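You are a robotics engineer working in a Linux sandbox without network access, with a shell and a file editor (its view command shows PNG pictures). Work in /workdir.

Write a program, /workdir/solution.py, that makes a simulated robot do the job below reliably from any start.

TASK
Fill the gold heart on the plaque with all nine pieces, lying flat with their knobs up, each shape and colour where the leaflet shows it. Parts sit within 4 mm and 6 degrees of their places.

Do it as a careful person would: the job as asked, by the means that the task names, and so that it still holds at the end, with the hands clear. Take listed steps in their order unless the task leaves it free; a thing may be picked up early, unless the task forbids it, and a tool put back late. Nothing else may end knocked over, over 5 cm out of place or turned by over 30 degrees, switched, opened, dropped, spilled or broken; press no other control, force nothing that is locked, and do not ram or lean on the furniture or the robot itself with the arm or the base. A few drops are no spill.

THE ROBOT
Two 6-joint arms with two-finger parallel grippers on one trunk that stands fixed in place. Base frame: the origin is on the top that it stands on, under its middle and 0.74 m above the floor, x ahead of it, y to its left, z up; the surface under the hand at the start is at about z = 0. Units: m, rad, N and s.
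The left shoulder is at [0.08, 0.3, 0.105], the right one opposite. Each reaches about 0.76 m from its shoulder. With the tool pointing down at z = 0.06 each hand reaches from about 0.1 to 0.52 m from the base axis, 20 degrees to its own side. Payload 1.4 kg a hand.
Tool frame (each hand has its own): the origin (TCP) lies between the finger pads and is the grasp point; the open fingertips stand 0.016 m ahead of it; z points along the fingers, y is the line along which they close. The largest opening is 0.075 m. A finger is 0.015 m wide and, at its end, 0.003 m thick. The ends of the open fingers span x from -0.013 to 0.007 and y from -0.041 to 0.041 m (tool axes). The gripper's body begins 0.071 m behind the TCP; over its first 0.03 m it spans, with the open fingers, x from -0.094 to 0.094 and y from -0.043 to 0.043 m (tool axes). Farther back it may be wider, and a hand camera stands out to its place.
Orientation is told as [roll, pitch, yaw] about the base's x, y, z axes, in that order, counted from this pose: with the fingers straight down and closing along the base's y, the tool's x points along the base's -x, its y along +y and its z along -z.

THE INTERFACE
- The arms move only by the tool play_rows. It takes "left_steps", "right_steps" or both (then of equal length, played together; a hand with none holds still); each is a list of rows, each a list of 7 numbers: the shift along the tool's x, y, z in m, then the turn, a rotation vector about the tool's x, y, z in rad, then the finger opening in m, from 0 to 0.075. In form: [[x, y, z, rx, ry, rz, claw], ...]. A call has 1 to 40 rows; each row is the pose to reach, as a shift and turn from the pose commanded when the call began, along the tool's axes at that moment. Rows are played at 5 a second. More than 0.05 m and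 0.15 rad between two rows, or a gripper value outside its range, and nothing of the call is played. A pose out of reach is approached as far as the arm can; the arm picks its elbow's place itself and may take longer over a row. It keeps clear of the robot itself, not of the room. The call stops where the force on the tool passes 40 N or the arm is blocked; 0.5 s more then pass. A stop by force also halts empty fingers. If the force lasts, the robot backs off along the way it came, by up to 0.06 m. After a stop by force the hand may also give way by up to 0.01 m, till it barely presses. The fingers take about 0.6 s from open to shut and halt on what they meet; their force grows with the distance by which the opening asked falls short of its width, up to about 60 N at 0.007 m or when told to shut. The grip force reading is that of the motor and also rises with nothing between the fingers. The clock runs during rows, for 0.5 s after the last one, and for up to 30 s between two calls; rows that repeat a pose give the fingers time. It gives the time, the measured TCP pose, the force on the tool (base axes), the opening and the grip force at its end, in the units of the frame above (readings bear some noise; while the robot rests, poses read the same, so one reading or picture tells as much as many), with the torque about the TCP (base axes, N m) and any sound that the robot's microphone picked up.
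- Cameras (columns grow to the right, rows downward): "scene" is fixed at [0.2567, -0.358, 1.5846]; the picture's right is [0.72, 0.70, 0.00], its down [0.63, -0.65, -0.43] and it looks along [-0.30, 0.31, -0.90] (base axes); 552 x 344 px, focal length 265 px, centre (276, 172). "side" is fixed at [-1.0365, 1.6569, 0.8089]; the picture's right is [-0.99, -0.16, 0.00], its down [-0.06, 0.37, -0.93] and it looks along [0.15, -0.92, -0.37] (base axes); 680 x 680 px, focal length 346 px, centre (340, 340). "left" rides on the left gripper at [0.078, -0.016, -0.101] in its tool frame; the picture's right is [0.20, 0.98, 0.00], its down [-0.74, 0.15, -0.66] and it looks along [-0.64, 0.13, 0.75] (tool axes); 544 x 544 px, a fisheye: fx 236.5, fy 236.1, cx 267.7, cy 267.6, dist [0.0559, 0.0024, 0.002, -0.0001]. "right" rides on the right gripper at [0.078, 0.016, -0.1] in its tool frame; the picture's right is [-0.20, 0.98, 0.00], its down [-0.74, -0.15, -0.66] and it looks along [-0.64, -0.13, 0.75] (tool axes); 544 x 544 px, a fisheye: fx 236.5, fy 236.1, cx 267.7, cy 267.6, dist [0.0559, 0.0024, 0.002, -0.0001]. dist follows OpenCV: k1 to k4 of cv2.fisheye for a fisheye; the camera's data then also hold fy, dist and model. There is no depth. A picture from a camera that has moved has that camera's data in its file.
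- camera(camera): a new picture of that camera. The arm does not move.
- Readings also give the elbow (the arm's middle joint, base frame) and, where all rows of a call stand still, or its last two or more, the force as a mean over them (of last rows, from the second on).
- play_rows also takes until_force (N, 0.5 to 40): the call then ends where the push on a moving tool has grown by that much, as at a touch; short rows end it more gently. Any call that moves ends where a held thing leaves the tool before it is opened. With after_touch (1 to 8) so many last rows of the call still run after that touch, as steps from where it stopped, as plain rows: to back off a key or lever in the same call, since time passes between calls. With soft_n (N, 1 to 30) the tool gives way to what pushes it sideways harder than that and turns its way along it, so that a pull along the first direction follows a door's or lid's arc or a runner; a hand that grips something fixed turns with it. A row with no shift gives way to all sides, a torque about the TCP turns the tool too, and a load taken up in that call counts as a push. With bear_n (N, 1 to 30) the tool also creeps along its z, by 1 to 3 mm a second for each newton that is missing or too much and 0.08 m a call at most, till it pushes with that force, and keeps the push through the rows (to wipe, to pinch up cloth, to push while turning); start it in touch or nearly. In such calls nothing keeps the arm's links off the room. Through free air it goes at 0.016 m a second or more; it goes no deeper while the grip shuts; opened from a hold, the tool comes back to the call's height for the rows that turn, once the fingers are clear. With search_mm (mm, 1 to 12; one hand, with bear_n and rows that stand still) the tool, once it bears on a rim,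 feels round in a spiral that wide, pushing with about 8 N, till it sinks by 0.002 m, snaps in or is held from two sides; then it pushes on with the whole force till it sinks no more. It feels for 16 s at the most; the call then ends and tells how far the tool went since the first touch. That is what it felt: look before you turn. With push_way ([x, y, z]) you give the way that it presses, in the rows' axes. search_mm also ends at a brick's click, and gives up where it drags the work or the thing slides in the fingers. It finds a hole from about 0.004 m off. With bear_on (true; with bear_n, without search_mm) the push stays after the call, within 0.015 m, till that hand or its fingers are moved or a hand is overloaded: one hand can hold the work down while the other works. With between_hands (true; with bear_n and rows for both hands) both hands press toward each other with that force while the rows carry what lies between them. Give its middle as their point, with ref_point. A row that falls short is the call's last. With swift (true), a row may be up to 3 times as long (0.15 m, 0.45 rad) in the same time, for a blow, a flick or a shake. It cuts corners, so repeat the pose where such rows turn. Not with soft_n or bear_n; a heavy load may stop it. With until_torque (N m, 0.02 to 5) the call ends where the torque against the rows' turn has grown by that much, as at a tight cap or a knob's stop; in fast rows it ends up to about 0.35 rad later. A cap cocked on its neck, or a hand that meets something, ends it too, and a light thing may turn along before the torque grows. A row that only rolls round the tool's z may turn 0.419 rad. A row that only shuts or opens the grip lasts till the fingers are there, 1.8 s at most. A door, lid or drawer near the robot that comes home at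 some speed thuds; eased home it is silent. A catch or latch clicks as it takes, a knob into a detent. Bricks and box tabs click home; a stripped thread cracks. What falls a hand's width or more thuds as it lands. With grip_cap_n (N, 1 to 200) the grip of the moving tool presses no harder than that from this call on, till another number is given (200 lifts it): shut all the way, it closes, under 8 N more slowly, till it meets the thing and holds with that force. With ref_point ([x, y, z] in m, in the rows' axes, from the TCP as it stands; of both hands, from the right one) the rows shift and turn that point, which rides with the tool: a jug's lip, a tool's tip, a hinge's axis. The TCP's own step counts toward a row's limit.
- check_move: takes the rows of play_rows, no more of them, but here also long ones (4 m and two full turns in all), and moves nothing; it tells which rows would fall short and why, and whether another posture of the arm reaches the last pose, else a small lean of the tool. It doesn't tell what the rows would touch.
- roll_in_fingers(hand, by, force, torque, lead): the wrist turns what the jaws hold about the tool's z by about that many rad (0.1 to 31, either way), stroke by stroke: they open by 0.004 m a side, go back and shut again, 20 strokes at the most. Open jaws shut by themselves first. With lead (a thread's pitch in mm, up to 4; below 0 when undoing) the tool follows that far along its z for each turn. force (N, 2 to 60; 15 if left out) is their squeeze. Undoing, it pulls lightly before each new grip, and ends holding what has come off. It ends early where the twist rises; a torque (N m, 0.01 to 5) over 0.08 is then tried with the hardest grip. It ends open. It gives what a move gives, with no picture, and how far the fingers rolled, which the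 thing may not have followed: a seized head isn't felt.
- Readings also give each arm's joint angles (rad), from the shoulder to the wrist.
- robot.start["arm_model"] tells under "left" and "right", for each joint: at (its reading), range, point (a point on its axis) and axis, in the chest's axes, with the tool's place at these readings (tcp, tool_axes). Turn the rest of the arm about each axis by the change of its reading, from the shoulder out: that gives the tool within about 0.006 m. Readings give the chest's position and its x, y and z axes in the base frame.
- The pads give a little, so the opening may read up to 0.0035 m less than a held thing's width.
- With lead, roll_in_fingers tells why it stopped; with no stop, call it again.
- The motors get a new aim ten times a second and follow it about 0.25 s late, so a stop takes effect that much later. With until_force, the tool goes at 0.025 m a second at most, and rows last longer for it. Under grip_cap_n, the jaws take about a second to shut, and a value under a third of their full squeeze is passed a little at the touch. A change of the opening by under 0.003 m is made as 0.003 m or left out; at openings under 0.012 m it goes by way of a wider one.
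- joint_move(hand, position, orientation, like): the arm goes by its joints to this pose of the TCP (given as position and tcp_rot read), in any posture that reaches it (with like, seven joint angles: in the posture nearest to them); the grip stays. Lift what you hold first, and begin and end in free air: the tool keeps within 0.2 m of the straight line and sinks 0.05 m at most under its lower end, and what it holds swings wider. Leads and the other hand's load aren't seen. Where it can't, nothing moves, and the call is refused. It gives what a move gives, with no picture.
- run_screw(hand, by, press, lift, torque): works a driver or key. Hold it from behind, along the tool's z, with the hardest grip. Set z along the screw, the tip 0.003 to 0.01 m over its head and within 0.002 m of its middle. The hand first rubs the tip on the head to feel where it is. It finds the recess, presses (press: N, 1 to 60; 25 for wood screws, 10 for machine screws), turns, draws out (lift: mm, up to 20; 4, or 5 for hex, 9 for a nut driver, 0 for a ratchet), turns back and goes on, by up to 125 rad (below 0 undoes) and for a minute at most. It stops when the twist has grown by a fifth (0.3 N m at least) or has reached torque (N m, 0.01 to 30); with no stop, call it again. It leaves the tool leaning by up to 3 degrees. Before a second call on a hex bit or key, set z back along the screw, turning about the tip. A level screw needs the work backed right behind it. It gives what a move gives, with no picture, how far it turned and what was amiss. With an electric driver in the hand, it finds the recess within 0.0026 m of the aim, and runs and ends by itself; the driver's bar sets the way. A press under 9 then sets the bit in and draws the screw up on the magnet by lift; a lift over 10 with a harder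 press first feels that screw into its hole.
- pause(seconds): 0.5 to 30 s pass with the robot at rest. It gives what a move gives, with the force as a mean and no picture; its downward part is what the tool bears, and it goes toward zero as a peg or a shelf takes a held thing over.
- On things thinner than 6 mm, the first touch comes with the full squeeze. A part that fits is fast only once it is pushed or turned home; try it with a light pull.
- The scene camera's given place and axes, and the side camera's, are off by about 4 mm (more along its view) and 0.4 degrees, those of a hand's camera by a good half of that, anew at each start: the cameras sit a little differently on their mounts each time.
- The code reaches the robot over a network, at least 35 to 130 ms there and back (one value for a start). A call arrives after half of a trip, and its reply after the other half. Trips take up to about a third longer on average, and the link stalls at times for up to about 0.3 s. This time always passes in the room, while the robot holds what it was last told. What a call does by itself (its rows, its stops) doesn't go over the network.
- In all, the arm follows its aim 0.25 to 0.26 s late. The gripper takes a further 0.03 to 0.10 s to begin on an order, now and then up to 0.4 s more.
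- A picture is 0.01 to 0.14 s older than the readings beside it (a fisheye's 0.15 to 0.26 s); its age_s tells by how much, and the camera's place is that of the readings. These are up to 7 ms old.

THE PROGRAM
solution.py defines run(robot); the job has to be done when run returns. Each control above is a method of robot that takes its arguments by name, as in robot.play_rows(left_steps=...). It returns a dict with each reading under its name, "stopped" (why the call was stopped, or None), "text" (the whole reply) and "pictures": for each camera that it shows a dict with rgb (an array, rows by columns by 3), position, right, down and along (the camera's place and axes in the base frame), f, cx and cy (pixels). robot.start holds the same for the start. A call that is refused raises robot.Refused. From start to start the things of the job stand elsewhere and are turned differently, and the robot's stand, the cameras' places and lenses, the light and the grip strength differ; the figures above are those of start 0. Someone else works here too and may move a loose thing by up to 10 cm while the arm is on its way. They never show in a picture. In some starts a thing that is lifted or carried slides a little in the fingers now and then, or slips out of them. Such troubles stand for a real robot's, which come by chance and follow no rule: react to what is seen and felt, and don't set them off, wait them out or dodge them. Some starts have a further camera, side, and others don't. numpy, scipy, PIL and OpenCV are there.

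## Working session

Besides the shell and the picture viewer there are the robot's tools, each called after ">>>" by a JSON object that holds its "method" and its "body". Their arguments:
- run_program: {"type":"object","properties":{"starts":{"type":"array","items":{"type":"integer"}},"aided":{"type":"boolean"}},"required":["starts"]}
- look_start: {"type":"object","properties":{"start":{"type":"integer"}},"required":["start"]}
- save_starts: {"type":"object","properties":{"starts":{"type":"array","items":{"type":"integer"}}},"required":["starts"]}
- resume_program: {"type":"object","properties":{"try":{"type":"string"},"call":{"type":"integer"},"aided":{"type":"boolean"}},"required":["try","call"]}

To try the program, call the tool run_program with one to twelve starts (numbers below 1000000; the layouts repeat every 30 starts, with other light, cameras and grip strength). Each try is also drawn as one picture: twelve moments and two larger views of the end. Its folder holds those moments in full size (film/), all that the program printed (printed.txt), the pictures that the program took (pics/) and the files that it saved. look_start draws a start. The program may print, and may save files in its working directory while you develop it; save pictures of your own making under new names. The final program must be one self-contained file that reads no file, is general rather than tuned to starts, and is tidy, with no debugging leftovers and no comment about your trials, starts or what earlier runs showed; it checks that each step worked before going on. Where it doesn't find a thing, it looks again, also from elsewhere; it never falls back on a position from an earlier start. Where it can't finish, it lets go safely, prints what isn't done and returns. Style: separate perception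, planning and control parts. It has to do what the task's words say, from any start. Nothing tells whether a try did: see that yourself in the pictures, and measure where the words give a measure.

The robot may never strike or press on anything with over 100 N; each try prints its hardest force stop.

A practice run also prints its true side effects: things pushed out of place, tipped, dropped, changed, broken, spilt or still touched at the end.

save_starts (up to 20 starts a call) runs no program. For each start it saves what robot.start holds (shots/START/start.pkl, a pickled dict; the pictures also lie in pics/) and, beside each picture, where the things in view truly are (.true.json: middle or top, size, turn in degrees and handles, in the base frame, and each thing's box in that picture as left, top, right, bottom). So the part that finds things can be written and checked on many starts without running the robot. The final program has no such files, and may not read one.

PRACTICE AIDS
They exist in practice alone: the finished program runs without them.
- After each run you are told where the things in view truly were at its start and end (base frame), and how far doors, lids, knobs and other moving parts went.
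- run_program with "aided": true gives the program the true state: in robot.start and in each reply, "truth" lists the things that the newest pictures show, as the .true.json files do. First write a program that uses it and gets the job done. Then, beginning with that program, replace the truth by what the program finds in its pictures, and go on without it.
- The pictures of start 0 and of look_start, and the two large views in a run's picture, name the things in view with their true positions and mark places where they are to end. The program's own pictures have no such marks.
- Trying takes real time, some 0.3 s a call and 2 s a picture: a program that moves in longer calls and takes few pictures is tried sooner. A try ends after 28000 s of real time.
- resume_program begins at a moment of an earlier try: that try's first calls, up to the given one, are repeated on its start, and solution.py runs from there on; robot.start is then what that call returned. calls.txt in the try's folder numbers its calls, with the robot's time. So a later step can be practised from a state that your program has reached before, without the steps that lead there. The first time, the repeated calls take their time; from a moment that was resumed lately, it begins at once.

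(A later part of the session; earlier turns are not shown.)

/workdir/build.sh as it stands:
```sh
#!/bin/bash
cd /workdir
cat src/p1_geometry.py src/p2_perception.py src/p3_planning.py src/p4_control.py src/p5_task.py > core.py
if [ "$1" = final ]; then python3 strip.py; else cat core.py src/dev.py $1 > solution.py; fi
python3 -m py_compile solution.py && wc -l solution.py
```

```bash
cd /workdir && cat src/p5_task.py
```

```text
# ======================================================================================
# The job
# ======================================================================================

HOVER = 0.006           # above the pieces in the heart, for the last lining up
OVER_KNOB = 0.026       # above the grasp, where the fingertips clear the knob
PRESS = 0.003           # how far below the floor the arm aims in seating a piece
FAR_LOOK, NEAR_LOOK = 0.235, 0.195
AROUND = ((0, 0.09), (0, -0.09), (-0.07, 0), (0.06, 0))     # offsets of near looks, along and across the arm
GRASP_TOLERANCE = np.array([0.0025, 0.0035, 0.003])
MOVES_PER_PIECE = 14


class Setback(Exception):
    """A step did not work; the job goes on from what is seen next."""


def note(*words):
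    """Progress report."""


class Job:
    def __init__(self, robot):
        self.scene = Scene()
        self.arms = {side: Arm(robot, side, self.scene) for side in ('left', 'right')}
        self.parked = set()
        self.headings = cycle((0.0, 0.9, -0.9, 0.45))       # of the camera, from one look of a search to the next
        self.tried = {piece: [] for piece in PIECES}        # grasps so far: side and tool pose

    # ---- Looking around

    def park(self, arm):
        if arm.side not in self.parked:
            arm.travel(overview(arm, 0.3))
            self.parked.add(arm.side)

    def use(self, side):
        """The arm of that side, with the other one out of its way."""
        self.park(self.arms['right' if side == 'left' else 'left'])
        self.parked.discard(side)
        return self.arms[side]

    def look_at(self, arm, target, heading, distance):
        tool = viewpoint(arm, self.scene, target, distance, heading)
        if tool is None:
            return None
        self.use(arm.side)
        arm.travel(tool)
        return arm.shoot()

    def look_beside(self, arm, target, offset):
        """A near view of the target from that side, or None."""
        outward = target[:2] - arm.kinematics.base
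        aside = turn(2, np.arctan2(outward[1], outward[0]))[:3, :2] @ offset
        shot = self.look_at(arm, target + aside, 0.0, NEAR_LOOK)
        return shot and arm.view(shot)

    def nearest_arms(self, target):
        return sorted(self.arms.values(), key=lambda arm: norm(target[:2] - arm.kinematics.base))

    def survey(self):
        """Calibrates the arms and their cameras, and finds the mat, the plaque and the pieces."""
        scene, shots, sightings = self.scene, [], []

        def sight(arm, shot):
            shots.append((arm, shot))
            view = arm.view(shot)
            plaque = update_plaque(scene, view)
            if plaque is not None:
                sightings.append((arm.side, shot.joints, inv(view.tool) @ plaque))

        for arm in self.arms.values():
            taken = []
            for outward in (-0.75, -0.25, 0.3):
                arm.travel(overview(arm, outward))
                taken.append(arm.shoot())
            self.parked.add(arm.side)
            offsets = [offset for offset in (find_fingers(arm.view(shot)) for shot in taken) if offset is not None]
            if offsets:
                arm.mount = shift(*-np.median(offsets, 0)) @ arm.mount
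            for shot in taken:
                sight(arm, shot)
        scene.mat = find_mat([arm.view(shot) for arm, shot in shots])
        if scene.plaque is None and all(update_plaque(scene, view) is None for view in self.sweep(None)):
            raise Setback('the plaque was not found')
        for arm in self.arms.values():
            for heading in (-1.0, 0.0, 1.0):
                shot = self.look_at(arm, scene.plaque[:3, 3], heading, FAR_LOOK)
                if shot:
                    sight(arm, shot)
        if sightings:
            calibrate(self.arms, sightings)
        views = [arm.view(shot) for arm, shot in shots]
        scene.mat = find_mat(views)
        if scene.mat is None:
            raise Setback('the mat was not found')
        best = {}
        for view in views:
            update_plaque(scene, view)
            for piece in PIECES:
                fit = find_piece(view, scene, piece)
                merit = fit and fit.quality + 0.3 * fit.seen - norm(fit.pose[:3, 3] - view.camera[:3, 3])
                if fit and merit > best.get(piece, -1):
                    best[piece], scene.loose[piece] = merit, at_rest(fit.pose)

    def sweep(self, last):
        """Yields views of the whole table, the first three of them of the place of that pose."""
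        middle = np.r_[AHEAD if self.scene.mat is None else self.scene.mat, MAT_TOP]
        last = middle if last is None else np.r_[last[:2, 3], MAT_TOP]
        targets = [middle + (x, y, 0) for x in (-0.15, -0.02, 0.11) for y in np.linspace(-0.3, 0.3, 4)]
        for target in [last] * 3 + sorted(targets, key=lambda target: norm(target - last)):
            heading = next(self.headings)
            for arm in self.nearest_arms(target):
                shot = self.look_at(arm, target, heading, FAR_LOOK)
                if shot:
                    yield arm.view(shot)
                    break

    def search(self, piece):
        """Finds a piece, starting where it was last. One that doesn't show level may have tumbled."""
        scene, views = self.scene, []
        for view in self.sweep(scene.last_seen.get(piece)):
            views.append(view)
            update_plaque(scene, view)
            update_loose(scene, view, PIECES)
            if piece in scene.loose and tilt_of(scene.loose[piece]) <= NEARLY_LEVEL:
                return
            if piece in scene.loose and len(views) > 2:
                break
        update_tumbled(scene, views, piece)
        if piece not in scene.loose:
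            raise Setback(f'the {piece.name} was not found')

    def inspect(self):
        """Looks at the heart from both sides, and from more where a piece doesn't show flat in its place."""
        scene, views, fits = self.scene, [], {}
        arms = sorted(self.arms.values(), key=lambda arm: arm.side in self.parked)
        for arm, offset in product(arms, AROUND):
            view = self.look_beside(arm, scene.plaque[:3, 3], offset)
            plaque = view and update_plaque(scene, view)
            if plaque is not None:
                views.append(view.relative_to(plaque))
            if plaque is not None and len(views) > 1:
                fits = {piece: measure_in_heart(views[-3:], scene, piece) for piece in scene.seated}
                for piece, fit in fits.items():
                    note('      flat', piece.name, fit.quality, fit.seen, untwist(inv(piece.slot) @ fit.pose) * 1e3, apply(fit.pose, piece.body)[:, 2].max() * 1e3 - 8)
                fits = {piece: fit for piece, fit in fits.items() if fit.quality > 0.7 and fit.seen > 0.4}
                if sum(in_place(piece, fit.pose) for piece, fit in fits.items()) == len(scene.seated):
                    break
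        for piece in list(scene.seated):
            if piece in fits and in_place(piece, fits[piece].pose):
                scene.seated[piece] = levelled(fits[piece].pose, 0)
            else:
                note('NOT CONFIRMED', piece.name)
                scene.forget(piece)

    # ---- Taking a piece

    def hover(self, arm, piece, grasp):
        """Brings the hand over the piece and measures anew where that lies."""
        scene = self.scene
        planned = scene.loose[piece]
        arm.travel(raised(planned @ grasp, max(CARRY_HEIGHT - planned[2, 3] - 0.01, 0.03)))
        view = arm.view()
        update_loose(scene, view, [other for other in PIECES if other is not piece])
        fit = find_piece(view, scene, piece, planned)
        if not fit:
            scene.forget(piece)
            raise Setback(f'the {piece.name} is not where it was')
        placed = scene.loose[piece] = turned_like(piece, at_rest(fit.pose), planned)
        change = untwist(inv(planned) @ placed)
        note('pick change', change * 1e3, fit.quality, fit.seen)
        moved = norm(change[:3]) > 0.02 or norm(change[3:]) > 0.25
        if moved or np.isinf(pose_costs(arm, scene, piece, placed, grasp[None])):
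            raise Setback(f'the {piece.name} needs another grasp')

    def straddle(self, arm, piece, grasp):
        """Lowers the fingers on both sides of the knob, by sight; gives the piece's pose in the tool frame."""
        def pad_offset(tool):
            return apply(inv(tool) @ view.tool, PAD[None])[0] - PAD

        scene, placed = self.scene, self.scene.loose[piece]
        stops = [0.0] * 4
        if tilt_of(placed) > NEARLY_LEVEL:      # a touch would tip it: the hand stops short first and holds it higher
            stops, grasp = [0.008] + stops, shift(0, 0, 0.003) @ grasp
        arm.opening, aim, above = PICK_OPENING, grasp, OVER_KNOB
        for number, short in enumerate(stops, 1):
            aimed = placed @ shift(0, 0, short) @ aim
            arm.glide([placed @ shift(0, 0, above) @ aim, aimed], 0.005, free=False)
            view = arm.view()
            fit = refit(view, scene, piece, placed, CLOSELY, (8, 5, 3, 2))
            if fit.quality < 0.55 or fit.seen < 0.2:
                note(fit.quality, fit.seen)
                break
            placed = scene.loose[piece] = at_rest(fit.pose)
            miss = pad_offset(placed @ grasp)
            note('grasp miss', miss * 1e3, fit.quality, fit.seen)
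            if (np.abs(miss) < GRASP_TOLERANCE * (1 if number < len(stops) else 1.7)).all():
                return inv(view.tool) @ placed
            if abs(miss[1]) < PICK_OPENING / 2 - KNOB_RADIUS:
                aim, above = aim @ shift(*-0.6 * np.clip(pad_offset(aimed), -0.005, 0.005)), 0.007
            else:
                above = OVER_KNOB
        scene.forget(piece)
        raise Setback(f'the fingers do not get round the knob of the {piece.name}')

    def pick(self, arm, piece, grasp):
        """Takes the piece by its knob and lifts it."""
        self.hover(arm, piece, grasp)
        grip = self.straddle(arm, piece, grasp)
        arm.set_fingers(0.0)
        self.scene.forget(piece)
        arm.piece, arm.grip, arm.first_grip = piece, grip, grip
        if not arm.holds_knob():
            raise Setback(f'the fingers did not shut on the knob of the {piece.name}')
        arm.glide([raised(arm.tool(), max(CARRY_HEIGHT - arm.carried()[2, 3], 0.03))], 0.012)
        self.see_held(arm, arm.view(), just_taken=True)

    def see_held(self, arm, view, just_taken=False):
        """Checks the grip; measures it if the piece was just taken or has clearly slid, and says whether it did."""
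        piece = arm.piece
        gain, pixels = (0.0, 0.0) if just_taken else (0.15, 2.0)
        if not arm.holds_knob():
            raise Setback(f'the {piece.name} has slipped out')
        kept = refine([view], piece, view.tool @ arm.grip, (1e-6,) * 6, (2,))
        fit = kept.quality + gain < 1 and find_held(view, piece, turned_like(piece, arm.first_grip, arm.grip))
        note('      held', kept.quality, kept.seen, fit and fit.quality, fit and untwist(inv(view.tool @ arm.grip) @ fit.pose) * 1e3, fit and outline_shift(view, arm.piece, kept.pose, fit.pose))
        if fit and fit.quality > kept.quality + gain and outline_shift(view, piece, kept.pose, fit.pose) >= pixels:
            arm.grip = inv(view.tool) @ fit.pose
            return True
        return False

    def turn_over(self, piece):
        """Pinches a tumbled piece by its raised part, and lets it sink on its bottom on the mat."""
        scene, target = self.scene, self.scene.loose[piece][:3, 3]
        scene.forget(piece)
        for arm in self.nearest_arms(target):
            views = [view for offset in AROUND if (view := self.look_beside(arm, target, offset))]
            fit = len(views) > 1 and find_tumbled(views, scene, piece, target)
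            plan = fit and plan_turning(arm, scene, piece, fit.pose)
            note('TURN', piece.name, arm.side, fit and fit.quality, fit and fit.pose[:3, 2:].T.ravel() * 1e3, plan and tilt_of(inv(plan.grasp) @ plan.entry))
            if plan:
                break
        else:
            raise Setback(f'no hand can turn the {piece.name} over')
        start, end, back = fit.pose @ plan.entry, plan.spot @ plan.grasp, shift(0, 0, -0.03)
        arm.travel(raised(start @ back, 0.05))
        arm.opening = PINCH_OPENING
        arm.glide([start @ back, start], 0.005, free=False)
        arm.set_fingers(0.0)
        note('pinched', arm.width * 1e3)
        if not PLATE / 2 < arm.width < PLATE + 0.002:
            raise Setback(f'the fingers did not shut on the {piece.name}')
        arm.piece, arm.grip = piece, inv(plan.grasp)
        arm.travel(raised(end, 0.03))
        arm.glide([end], 0.005, free=False)
        arm.set_fingers(RELEASE_OPENING)
        arm.piece, scene.last_seen[piece] = None, plan.spot
        arm.glide([end @ back], 0.005, free=False)

    # ---- Putting a piece down

    def let_go(self, arm):
        arm.set_fingers(RELEASE_OPENING)
        arm.piece = None
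        arm.dip(0.02, 4)

    def put_down(self, arm, spot):
        """Lays the held piece on the mat."""
        piece = arm.piece
        arm.travel(raised(spot, CARRY_HEIGHT - MAT_TOP) @ inv(arm.grip))
        self.see_held(arm, arm.view())
        arm.glide([raised(spot, height) @ inv(arm.grip) for height in (0.02, -PRESS)], 0.005, free=False)
        self.let_go(arm)
        self.scene.loose[piece] = spot

    def plaque_below(self, arm, view):
        """The plaque's pose, or None, in a view past the held piece."""
        return update_plaque(self.scene, view.hiding(apply(arm.carried(), body) for body in (arm.piece.body, KNOB)))

    def bring_over_heart(self, arm, corner):
        """Carries the piece to above its place, following the plaque if that has moved."""
        scene, piece, height = self.scene, arm.piece, CARRY_HEIGHT
        for _ in range(5):
            grips = arm.grip @ same_looks(piece)
            costs = seating_costs(arm, scene, piece, inv(grips), corner)
            if np.isinf(costs.min()):
                break
            arm.grip = grips[costs.argmin()]
            over = scene.plaque @ piece.slot @ tipped(corner, 0, height - FLOOR, ENTRY_TILT)
            arm.travel(over @ inv(arm.grip))
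            view = arm.view()
            self.see_held(arm, view)
            before, plaque = scene.plaque, self.plaque_below(arm, view)
            if plaque is not None and np.abs(plaque - before)[:2, 3].max() < 0.015:
                return plaque @ piece.slot
            height = CARRY_HEIGHT + (0.05 if plaque is None else 0)
        raise Setback(f'the {piece.name} could not be brought over its place')

    def line_up(self, arm, corner, entry):
        """Brings the piece to where a dip of the shoulder takes it to the entry pose; gives its place as seen."""
        def ready(tolerance):
            above = (inv(slot) @ arm.carried() @ corner.frame)[2, 3] - (entry @ corner.frame)[2, 3]
            dipped = arm.carried(arm.shoulder_arc(arm.joints, -above))
            miss = untwist(inv(slot @ entry @ corner.frame) @ dipped @ corner.frame)
            note('   crossing', miss * 1e3, 'above', above * 1e3)
            return above > HOVER / 2 and norm(miss[:2]) < tolerance and norm(miss[3:]) < 0.04

        for _ in range(5):
            view = arm.view()
            slid = self.see_held(arm, view)
            before, plaque = self.scene.plaque, self.plaque_below(arm, view)
            if slid or plaque is None or np.abs(plaque - before)[:2, 3].max() > 0.015:
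                return None
            slot = plaque @ arm.piece.slot
            if ready(0.0016):
                break
            for _ in range(4):
                goal = arm.shoulder_arc(arm.joints_for(slot @ entry @ inv(arm.grip)), HOVER)
                if arm.kinematics.slack(goal) < 0 or np.abs(goal - arm.joints).max() > 0.3:
                    return None
                arm.settle(goal)
                if ready(0.0012):
                    break
        return slot

    def seat(self, arm, corner, play, push):
        """Lowers the piece with one corner first, pushes that into its nook and lays the rest down behind it."""
        def height():
            return (inv(slot) @ arm.carried() @ corner.frame)[2, 3]

        piece, back = arm.piece, -corner.mitre * play
        slot = self.bring_over_heart(arm, corner)
        entry = tipped(corner, back, RIM, ENTRY_TILT)
        arm.glide([slot @ raised(entry, up) @ inv(arm.grip) for up in (0.022, HOVER + 0.002)], 0.006)
        slot = self.line_up(arm, corner, entry)
        if slot is None:
            return False
        def tell(what):
            note(what, untwist(inv(slot @ corner.frame) @ arm.carried() @ corner.frame) * 1e3)
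        aim = RIM / 2
        for rows in (6, 3, 3):
            arm.dip(aim - height(), rows)
            tell('dipped')
            if height() < RIM - 0.002:
                break
            aim -= height() - RIM / 2
        else:
            return False
        arm.glide([slot @ tipped(corner, push, RIM / 2, ENTRY_TILT) @ inv(arm.grip)], 0.002, free=False)
        tell('pushed')
        room_for_others = piece.push if len(self.scene.seated) < len(PIECES) - 1 else 0
        stages = [tipped(corner, push, RIM / 4, ENTRY_TILT / 2), tipped(corner, push, 0, 0),
                  tipped(piece.corners[0], room_for_others, -PRESS, 0)]
        arm.glide([slot @ stage @ inv(arm.grip) for stage in stages], 0.004, free=False)
        tell('levelled')
        plaque = self.plaque_below(arm, arm.view())
        placed = inv(slot if plaque is None else plaque @ piece.slot) @ arm.carried()
        note('down', untwist(placed) * 1e3, apply(placed, piece.body)[:, 2].max() * 1e3 - 8)
        return arm.holds_knob() and apply(placed, piece.body)[:, 2].max() < PLATE + RIM - 0.002

    def insert(self, arm):
        """Seats the held piece, leading with its other corners too if it needs more room; lets go and checks it."""
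        scene, piece = self.scene, arm.piece
        first = piece.corners[0]
        for number, corner in enumerate([first, first] + piece.corners[1:] + [first]):
            if corner is first or np.isfinite(seating_costs(arm, scene, piece, inv(arm.grip)[None], corner)):
                if self.seat(arm, corner, ENTRY_PLAY * (1.3 if number else 1), piece.push + (0.0024 if number else 0)):
                    break
                note('NOT SEATED', number)
                arm.dip(0.016, 3)
        else:
            self.free_hand(arm)
            self.inspect()
            raise Setback(f'the {piece.name} does not go in')
        self.let_go(arm)
        scene.seated[piece] = piece.slot
        self.inspect()

    # ---- The whole

    def advance(self, piece):
        """One move of a piece toward its place, or of another one out of that place."""
        scene = self.scene
        if piece not in scene.loose:
            self.search(piece)
        obstacle = scene.in_the_way(piece)
        piece = obstacle or piece
        tilt = tilt_of(scene.loose[piece])
        plan = tilt <= ON_ITS_SIDE and plan_transfer(self.arms, scene, piece, self.tried[piece], obstacle is not None)
        if not plan and tilt > STEEP:
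            self.turn_over(piece)
            return
        if not plan:
            scene.forget(piece)
            raise Setback(f'no hand can take the {piece.name}')
        note('=====', piece.name, plan.side, 'spot', None if plan.spot is None else plan.spot[:2, 3] * 1e3, 'cost', plan.cost)
        self.tried[piece].append((plan.side, scene.loose[piece] @ plan.grasp))
        arm = self.use(plan.side)
        self.pick(arm, piece, plan.grasp)
        if plan.spot is None:
            self.insert(arm)
        else:
            self.put_down(arm, plan.spot)

    def free_hand(self, arm):
        """After a setback, lays down what the hand still holds and takes the fingers clear."""
        with suppress(Halted):
            arm.make_room()
        if arm.piece:
            self.scene.last_seen[arm.piece] = arm.carried()
            spot = nearest_rest(arm, self.scene, arm.piece, arm.carried(), inv(arm.grip)) if arm.holds_knob() else None
            with suppress(Setback, Halted):
                if spot is not None:
                    self.put_down(arm, spot)
        with suppress(Halted):
            if arm.piece and arm.holds_knob():
                arm.dip(MAT_TOP - arm.carried()[2, 3], 12)
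        with suppress(Halted):
            if arm.piece:
                self.let_go(arm)

    def attempt(self, step, *arguments):
        try:
            step(*arguments)
        except (Setback, Halted) as trouble:
            note('SETBACK', trouble)
            print(f'Setback: {trouble}.')
            for arm in self.arms.values():
                self.free_hand(arm)

    def run(self):
        scene = self.scene
        for _ in range(3):
            if scene.mat is None or scene.plaque is None:
                self.attempt(self.survey)
        moves_left = dict.fromkeys(PIECES, MOVES_PER_PIECE if scene.mat is not None and scene.plaque is not None else 0)
        while piece := next((piece for piece in PIECES if piece not in scene.seated and moves_left[piece]), None):
            moves_left[piece] -= 1
            self.attempt(self.advance, piece)
        for arm in self.arms.values():
            self.attempt(self.park, arm)
        missing = [piece.name for piece in PIECES if piece not in scene.seated]
        print('Not in place: ' + ', '.join(missing) if missing else 'All nine pieces lie in the heart.')


def run(robot):
    Job(robot).run()
```

```bash
cd /workdir && diff src_v12/p2_perception.py src/p2_perception.py; diff src_v12/p1_geometry.py src/p1_geometry.py; cat src/x_flip.py; cat src/x_flip2.py; cat src/dev.py
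```

```text
8c8
< NEARLY_LEVEL = 0.06
---
> NEARLY_LEVEL, ON_ITS_SIDE = 0.06, 1.0
13d12
< RESTING = (0.02, 0.02, 0.001, 0.015, 0.015, 0.3)
360,376c359,400
< def find_overturned(view, scene, piece):
<     """The fit of a piece that rests on its knob and one side, or None."""
<     def bare(placed):
<         return (view.sample(view.likeness(piece.colour), view.project(apply(placed, KNOB * (1, 1, 0)))) > 0).all()
< 
<     view = view.hiding(apply(theirs, other.body) for other, theirs in scene.others(piece).items()
<                        if other.colour == piece.colour)
<     rests = (turn(2, np.arange(36) * np.pi / 18)[:, None] @ piece.overturned()).reshape(-1, 4, 4)
<     middles, fits = apply(rests, PLATE / 2 * Z[None])[:, 0], []
<     for spot in patches(view, piece, scene.plaque):
<         sight = view.camera[:3, 3] - spot[:3, 3] - PLATE * Z
<         offsets = (middles[:, 2:] - PLATE) * sight / sight[2] - middles + PLATE * Z
<         guesses = sorted(spot @ shift(*offsets.T) @ rests, key=lambda guess: -patch_agreement(view, piece, guess))
<         fits += [refine([view], piece, guess, RESTING, (7, 5, 3, 2), frame=pose(guess[:3, :3].T, 0))
<                  for guess in guesses[:12]]
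<     fits = [fit for fit in fits if fit.quality > 0.85 and fit.seen > 0.55 and bare(fit.pose)]
<     return max(fits, key=lambda fit: fit.quality * patch_agreement(view, piece, fit.pose), default=None)
---
> def coverage(views, piece, poses):
>     """For each pose, how much of the piece shows in its own colours less how much doesn't; and how much could."""
>     (points, areas), score, most = piece.skin, 0, 1e-9
>     for view in views:
>         own, wood = view.likeness(piece.colour), view.likeness('wood')
>         eye = apply(inv(poses), view.camera[None, :3, 3])
>         facing = np.maximum(((eye - points) * areas).sum(-1), 0) / norm(eye - points)
>         plate = facing * view.sample(own, view.project(apply(poses, points)))
>         sight, in_front, pixels = eye - KNOB_CORE, eye[..., 2] > PLATE, view.project(apply(poses, KNOB_CORE))
>         on_plate = piece.distance(KNOB_CORE + sight * (PLATE - KNOB_CORE[:, 2:]) / sight[..., 2:]) < 0
>         knob = view.sample(wood, pixels) * (in_front | ~on_plate) - view.sample(own, pixels) * (in_front & on_plate)
>         score += plate.sum(-1) + 2 * KNOB_RADIUS * (KNOB_TOP - PLATE) * knob.mean(-1)
>         most += np.abs(plate).sum(-1)
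>     return score, most
> 
> 
> def find_tumbled(views, scene, piece, near):
>     """The fit of a piece that lies in any way near that point, from views of it from several sides; or None."""
>     lookalikes = [apply(theirs, other.body) for other, theirs in scene.others(piece).items()
>                   if other.colour == piece.colour]
>     lookalikes += list(apply(scene.plaque, PLAQUE.rim_blocks)) if piece.colour == 'yellow' else []
>     views = [view.hiding(lookalikes) for view in views]
>     across = np.arange(-0.05, 0.05, 0.002)
>     grid = np.stack(np.meshgrid(near[0] + across, near[1] + across, np.arange(0, 0.07, 0.002)), -1)
>     grid = grid.reshape(len(across), -1, 3)
>     votes = sum(view.sample(view.likeness(piece.colour), view.project(grid)) for view in views)
>     if votes.max() < 0.6:
>         return None
>     random = np.random.default_rng(0)
>     poses = twist(np.c_[np.zeros((3000, 3)), Rotation.random(3000, random).as_rotvec()])
>     poses = shift(*np.median(grid[votes > 0.8 * votes.max()], 0)) @ poses @ shift(0, 0, -PLATE / 2)
>     poses = poses[np.argsort(-coverage(views, piece, poses)[0])]
>     for count, size in zip(np.geomspace(40, 3, 14).astype(int), np.geomspace(1, 0.12, 14)):
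>         steps = np.r_[np.zeros((1, 6)), size * random.normal(0, np.repeat((0.004, 0.15), 3), (1000 // count, 6))]
>         trials = poses[:count, None] @ twist(steps)
>         scores = coverage(views, piece, trials.reshape(-1, 4, 4))[0].reshape(count, -1)
>         poses = trials[np.arange(count), scores.argmax(1)][np.argsort(-scores.max(1))]
>     scores, most = coverage(views, piece, poses[0] @ np.array([np.eye(4), np.diag([1.4, 1.4, 1.4, 1])]))
>     fit = Fit(poses[0], (scores[0] - scores[1]) / most[0], 2 * scores[0] / piece.area / len(views))
>     middle = apply(fit.pose, PLATE / 2 * Z[None])
>     possible = middle[0, 2] > 0 and scene.plaque_gap(middle)[0] > -0.01 and scene.leaflet_gap(middle)[0] > 0
>     return fit if possible and fit.quality > 0.55 and fit.seen > 0.25 else None
491,496c515,528
< def update_overturned(scene, view, piece):
<     """Notes it if a piece that was not found, or that seems to lean, lies knob down."""
<     if piece not in scene.loose or tilt_of(scene.loose[piece]) > NEARLY_LEVEL:
<         fit = find_overturned(view, scene, piece)
<         if fit:
<             scene.loose[piece] = fit.pose
---
> def update_tumbled(scene, views, piece):
>     """Notes it if the patch in these views that is most like the piece shows it on its side or knob down."""
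>     spots = []
>     for spot in (spot[:3, 3] for view in views for spot in patches(view, piece, scene.plaque)):
>         if all(norm(spot - other) > 0.03 for other in spots):
>             spots.append(spot)
>     fits = []
>     for spot in spots:
>         showing = [view for view in views if view.shows(spot[None])[0]]
>         showing.sort(key=lambda view: norm(view.camera[:3, 3] - spot))
>         fits.append(len(showing) > 1 and find_tumbled(showing[:4], scene, piece, spot))
>     best = max(filter(None, fits), key=lambda fit: fit.seen, default=None)
>     if best and (tilt_of(best.pose) > ON_ITS_SIDE or piece not in scene.loose):
>         scene.loose[piece] = best.pose
6c6
< was moved or has fallen is searched for, and turned over if it lies knob down.
---
> was moved or has fallen is searched for, and laid flat again if it has tumbled.
67c67,70
<     return pose(Rotation.from_rotvec(vector[3:]).as_matrix(), vector[:3])
---
>     """A shift and a rotation vector as a pose, or an array of them."""
>     result = shift(*np.transpose(vector)[:3])
>     result[..., :3, :3] = Rotation.from_rotvec(vector[..., 3:]).as_matrix()
>     return result
160a164
> KNOB_CORE = (KNOB[::2] + (PLATE + KNOB_TOP) / 2 * Z) / 2
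188a193,194
>         block = np.array(list(product((-0.006, 0.006), (-0.006, 0.006), (0, RIM))))
>         self.rim_blocks = at_height(self.inside, 0)[:, None] + block
221a228
>         self.skin = self._skin()
236a244,251
>     def _skin(self):
>         """Points all over the plate, each with its normal times its share of the area."""
>         face = np.array(list(product(np.arange(-0.07, 0.07, 0.005), repeat=2)))
>         face = face[self.distance(face) < -0.0005]
>         areas = np.tile(self.area / len(face) * Z, (len(face), 1))
>         wall = self.edges.points[::2] - PLATE / 2 * Z, self.edges.normals[::2] * PLATE * 0.004
>         return joined([(at_height(face, PLATE), areas), (at_height(face, 0), -areas), wall])
> 
249,254d263
< 
<     def overturned(self):
<         """The poses on level ground in which it rests on its knob and one of its sides."""
<         ways = np.unique(np.round(np.arctan2(*self.normals.T[::-1]) * 12 / np.pi)) * np.pi / 12
<         sides = (self.outline @ (np.cos(ways), np.sin(ways))).max(0)
<         return np.array([self.stood(*rest) for rest in zip(ways, np.arctan2(KNOB_TOP - PLATE, KNOB_RADIUS - sides))])


FLIPPED = set()
_pick = Job.pick


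def pick2(self, arm, piece, grasp):
    _pick(self, arm, piece, grasp)
    rng = STATE.setdefault('rng', np.random.default_rng(int(abs(arm.joints.sum()) * 1e6)))
    if piece in FLIPPED or rng.random() > 0.6:
        return
    FLIPPED.add(piece)
    scene, best = self.scene, None
    spots = scene.free_spots(piece)
    spots = spots[(np.abs(spots[:, :2] - scene.mat) < MAT_HALF - 0.07).all(1) & (scene.plaque_gap(spots) > 0.05)]
    for _ in range(4000 if len(spots) else 0):
        spot = spots[rng.integers(len(spots))]
        placed = planar(*spot[:2], rng.uniform(0.06, 0.15), rng.uniform(0, 7)) @ turn(1, rng.uniform(1.7, 2.3)) @ turn(2, rng.uniform(0, 7))
        tool = placed @ inv(arm.grip)
        q, points = arm.joints_for(tool), apply(tool, arm.outline())
        if arm.kinematics.slack(q) > 0.1 and points[:, 2].min() > 0.055 and arm.kinematics.own_gap(q) > 0.04 and scene.room_gap(points) > 0.03:
            if best is None or placed[2, 3] < best[2, 3]:
                best = placed
    if best is None:
        return
    home = raised(arm.tool(), 0.05)
    arm.glide([home, raised(best @ inv(arm.grip), 0.04), best @ inv(arm.grip)], 0.025)
    note('STOPPED inject', piece.name, best[:3, 3] * 1e3, np.degrees(tilt_of(best)))
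    arm.set_fingers(0.07)
    arm.piece, scene.last_seen[piece] = None, best
    arm.glide([raised(arm.tool(), 0.04), raised(home, 0.03)], 0.025)
    raise Setback('injected flip')


Job.pick = pick2


FLIPPED = set()
_pick = Job.pick


def pick2(self, arm, piece, grasp):
    _pick(self, arm, piece, grasp)
    rng = STATE.setdefault('rng', np.random.default_rng(int(abs(arm.joints.sum()) * 1e6)))
    if piece in FLIPPED or rng.random() > 0.6:
        return
    FLIPPED.add(piece)
    scene, best = self.scene, None
    spots = apply(scene.plaque, np.c_[rng.uniform(-0.09, 0.09, (1, 2)), 0])
    spots = spots + np.c_[rng.uniform(-0.02, 0.02, (50, 2)), np.zeros(50)]
    for _ in range(6000 if len(spots) else 0):
        spot = spots[rng.integers(len(spots))]
        placed = planar(*spot[:2], rng.uniform(0.08, 0.17), rng.uniform(0, 7)) @ turn(1, rng.uniform(0.9, 2.3)) @ turn(2, rng.uniform(0, 7))
        tool = placed @ inv(arm.grip)
        q, points = arm.joints_for(tool), apply(tool, arm.outline())
        if arm.kinematics.slack(q) > 0.1 and points[:, 2].min() > 0.06 and arm.kinematics.own_gap(q) > 0.04 and scene.room_gap(points) > 0.03:
            if best is None or tilt_of(placed) > tilt_of(best):
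                best = placed
    if best is None:
        return note('NOT injected')
    home = raised(arm.tool(), 0.05)
    arm.glide([home, raised(best @ inv(arm.grip), 0.04), best @ inv(arm.grip)], 0.025)
    note('STOPPED inject', piece.name, best[:3, 3] * 1e3, np.degrees(tilt_of(best)))
    arm.set_fingers(0.07)
    arm.piece, scene.last_seen[piece] = None, best
    arm.glide([raised(arm.tool(), 0.04), raised(home, 0.03)], 0.025)
    raise Setback('injected flip')


Job.pick = pick2


# ---------------------------------------------------------------- development hooks
import pickle, time, traceback, base64, zlib
np.set_printoptions(precision=1, suppress=True, linewidth=220)
LOG = dict(shots=[], moves=[], events=[], marks={})
STATE = dict(calls=0, truth=None, time=0, job=None)
BY = {p.name: p for p in PIECES}
RESUME = None
EXPERIMENT = None


class Spy:
    def __init__(self, robot):
        self._robot, self.start, self.Refused = robot, robot.start, robot.Refused

    def __getattr__(self, name):
        def call(**kw):
            reply = getattr(self._robot, name)(**kw)
            STATE['calls'] += 1
            STATE['time'] = reply.get('time_s', STATE['time'])
            if reply.get('truth'):
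                STATE['truth'] = reply['truth']
            if reply.get('stopped'):
                note('STOPPED', reply['text'][:300].replace('\n', ' | '))
            return reply
        return call


def note(*words):
    text = [f"[{STATE['calls']} p{len(LOG['shots'])} {STATE['time']:.0f}s]", *[round(float(w), 2) if isinstance(w, float) else w for w in words]]
    with open('notes.txt', 'a') as out:
        print(*text, file=out)
    if str(words[0]).split()[:1] in (['TURN'], ['NOT'], ['STOPPED']):
        print(*[str(w)[:90] for w in text])


def named(d):
    return {p.name: t for p, t in d.items()}


def snapshot(job):
    s = job.scene
    arms = {}
    for side, arm in job.arms.items():
        arms[side] = {k: v for k, v in vars(arm).items() if k not in ('robot', 'scene', 'kinematics', 'piece')}
        arms[side].update(kinematics=vars(arm.kinematics), piece=arm.piece and arm.piece.name)
    return pickle.dumps(dict(arms=arms, parked=job.parked, shunned=named(job.tried), mat=s.mat, plaque=s.plaque,
                             loose=named(s.loose), seated=named(s.seated), last_seen=named(s.last_seen)))


def restore(robot, data):
    d = pickle.loads(data)
    job = Job.__new__(Job)
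    s = job.scene = Scene()
    s.mat, s.plaque = d['mat'], d['plaque']
    s.loose, s.seated, s.last_seen, job.tried = ({BY[n]: t for n, t in d[k].items()} for k in ('loose', 'seated', 'last_seen', 'shunned'))
    job.parked, job.arms, job.headings = d['parked'], {}, cycle((0.0, 0.9, -0.9, 0.45))
    for side, a in d['arms'].items():
        arm = job.arms[side] = Arm.__new__(Arm)
        vars(arm).update(a)
        arm.kinematics = Kinematics.__new__(Kinematics)
        vars(arm.kinematics).update(a['kinematics'])
        arm.robot, arm.scene, arm.piece = robot, s, a['piece'] and BY[a['piece']]
    return job


def marked(name):
    inner = getattr(Job, name)

    def method(self, *a, **k):
        LOG['marks'][STATE['calls']] = snapshot(self)
        return inner(self, *a, **k)
    setattr(Job, name, method)


for _name in ('advance', 'insert', 'inspect', 'seat'):
    marked(_name)
_shoot, _follow = Arm.shoot, Arm.follow


def shoot(self):
    shot = _shoot(self)
    picture = dict(shot.picture)
    del picture['rgb']
    scene = self.scene
    LOG['shots'].append(dict(side=self.side, picture=picture, joints=shot.joints, opening=shot.opening, zeros=self.zeros, mount=self.mount,
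                             grey=self.grey, truth=STATE['truth'], call=STATE['calls'], plaque=scene.plaque, mat=scene.mat,
                             loose=named(scene.loose), seated=named(scene.seated), piece=self.piece and self.piece.name, grip=self.grip))
    return shot


def follow(self, path, free=True):
    start, lag = self.joints, self.lag.copy()
    try:
        _follow(self, path, free)
    finally:
        LOG['moves'].append(dict(side=self.side, start=start, path=np.array(path), command=self.command, end=self.joints, lag=lag, free=free,
                                 call=STATE['calls'], width=self.width, opening=self.opening))


Arm.shoot, Arm.follow = shoot, follow


def run(robot):
    began = time.time()
    if RESUME:
        STATE['calls'] = RESUME[0]
        job = restore(Spy(robot), zlib.decompress(base64.b64decode(RESUME[1])))
    else:
        job = Job(Spy(robot))
    try:
        EXPERIMENT(job) if EXPERIMENT else job.run()
    except Exception:
        print(traceback.format_exc())
    note('zeros', [arm.zeros * 1e3 for arm in job.arms.values()], 'real', time.time() - began, 'cpu', time.process_time())
    LOG['kin'] = {side: vars(arm.kinematics) for side, arm in job.arms.items()}
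    pickle.dump(LOG, open('log.pkl', 'wb'))
```

```bash
cd /workdir && ./build.sh src/x_flip.py && cat worst.sh && cat rv.py | head -40
```

```text
1966 solution.py
#!/bin/bash
python3 fin.py "$@" | awk '/^runs/{if(n)printf "%s %s/%s/%s  ",substr(n,6),m,y,t;n=$1;m=0;y=0;t=0;next}{for(i=1;i<=NF;i++){if($i=="mid"&&$(i+1)>m)m=$(i+1);if($i=="yaw"){v=$(i+1)<0?-$(i+1):$(i+1);if(v>y)y=v};if($i=="tilt"&&$(i+1)>t)t=$(i+1)}}END{print substr(n,6),m"/"y"/"t}'
import pickle,glob,sys,importlib
from core import *
import core
from mont import mont
np.set_printoptions(precision=1,suppress=True,linewidth=220)
BY={p.name:p for p in PIECES}
for p in PIECES: BY[''.join(w[0] for w in p.name.split()[:2])]=p
class A:
    def joints_for(s,T): return s.kinematics.joints(T)-s.zeros
    def tool(s,q): return s.kinematics.tool(q+s.zeros)
class Run:
    def __init__(s,name):
        s.dir=glob.glob(f'/workdir/runs/{name}')[0];s.log=pickle.load(open(s.dir+'/log.pkl','rb'));s.shots=s.log['shots']
        fs=sorted(glob.glob(s.dir+'/pics/*.png'),key=lambda f:int(f.split('/')[-1].split('_')[0]));s.files=[f for f in fs if not f.split('/')[-1].startswith('000')][-len(s.shots):]
        s.kin={};s.arms={}
        for d in('left','right'):
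            s.kin[d]=Kinematics.__new__(Kinematics);vars(s.kin[d]).update(s.log['kin'][d])
            a=s.arms[d]=A();a.kinematics=s.kin[d];a.side=d;c=[x for x in s.shots if x['side']==d]
            if c: a.zeros,a.mount,a.grey=c[-1]['zeros'],c[-1]['mount'],c[-1]['grey']
    def rgb(s,i): return cv2.imread(s.files[i])[...,::-1]
    def view(s,i):
        h=s.shots[i];a=s.arms[h['side']]
        v=View({**h['picture'],'rgb':s.rgb(i)},a.grey,a.tool(h['joints']),a.mount,h['opening']);v.raw=s.rgb(i);return v
    def scene(s,i):
        h=s.shots[i];c=Scene();c.plaque,c.mat=h['plaque'],h['mat'];c.loose={BY[n]:t for n,t in h['loose'].items()};c.seated={BY[n]:t for n,t in h['seated'].items()};return c
def canvas(v,sc): return cv2.resize(np.ascontiguousarray(v.raw[...,::-1]),None,fx=sc,fy=sc,interpolation=cv2.INTER_CUBIC)
def dots(im,px,sc,col,r=14):
    for p in px: cv2.circle(im,tuple(np.round(((p+0.5)*sc-0.5)*16).astype(int).tolist()),r,col,-1,cv2.LINE_AA,4)
def crop(im,c,sc,h):
    c=np.clip((np.array(c)*sc).astype(int),h,544*sc-h);return im[c[1]-h:c[1]+h,c[0]-h:c[0]+h].copy()
def label(im,t): cv2.putText(im,str(t),(4,18),0,0.6,(0,0,0),4);cv2.putText(im,str(t),(4,18),0,0.6,(255,255,255),1);return im
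def drawfit(im,v,p,T,clear,sc):
    for m in (trace(v.hiding([apply(T,KNOB)]),p.edges,T,2,clear),trace(v,KNOB_EDGES,T,2,True,False)):
        ms=misses_of([m],T);w=m.weights>0
        dots(im,v.project(apply(T,m.points))[m.counted|w],sc,(255,255,255),14)
        dots(im,m.pixels[w&(np.abs(ms)<0.8)],sc,(0,255,0),20);dots(im,m.pixels[w&(np.abs(ms)>=0.8)],sc,(0,0,255),28)
def showfit(v,p,T,clear=True,sc=6,h=330,tag=''):
    im=canvas(v,sc);drawfit(im,v,p,T,clear,sc)
    return label(crop(im,v.project(apply(T,np.array([[0,0,PLATE]])))[0],sc,h),tag)
def heart(r,i,sc=3,h=330,tag=''):
```

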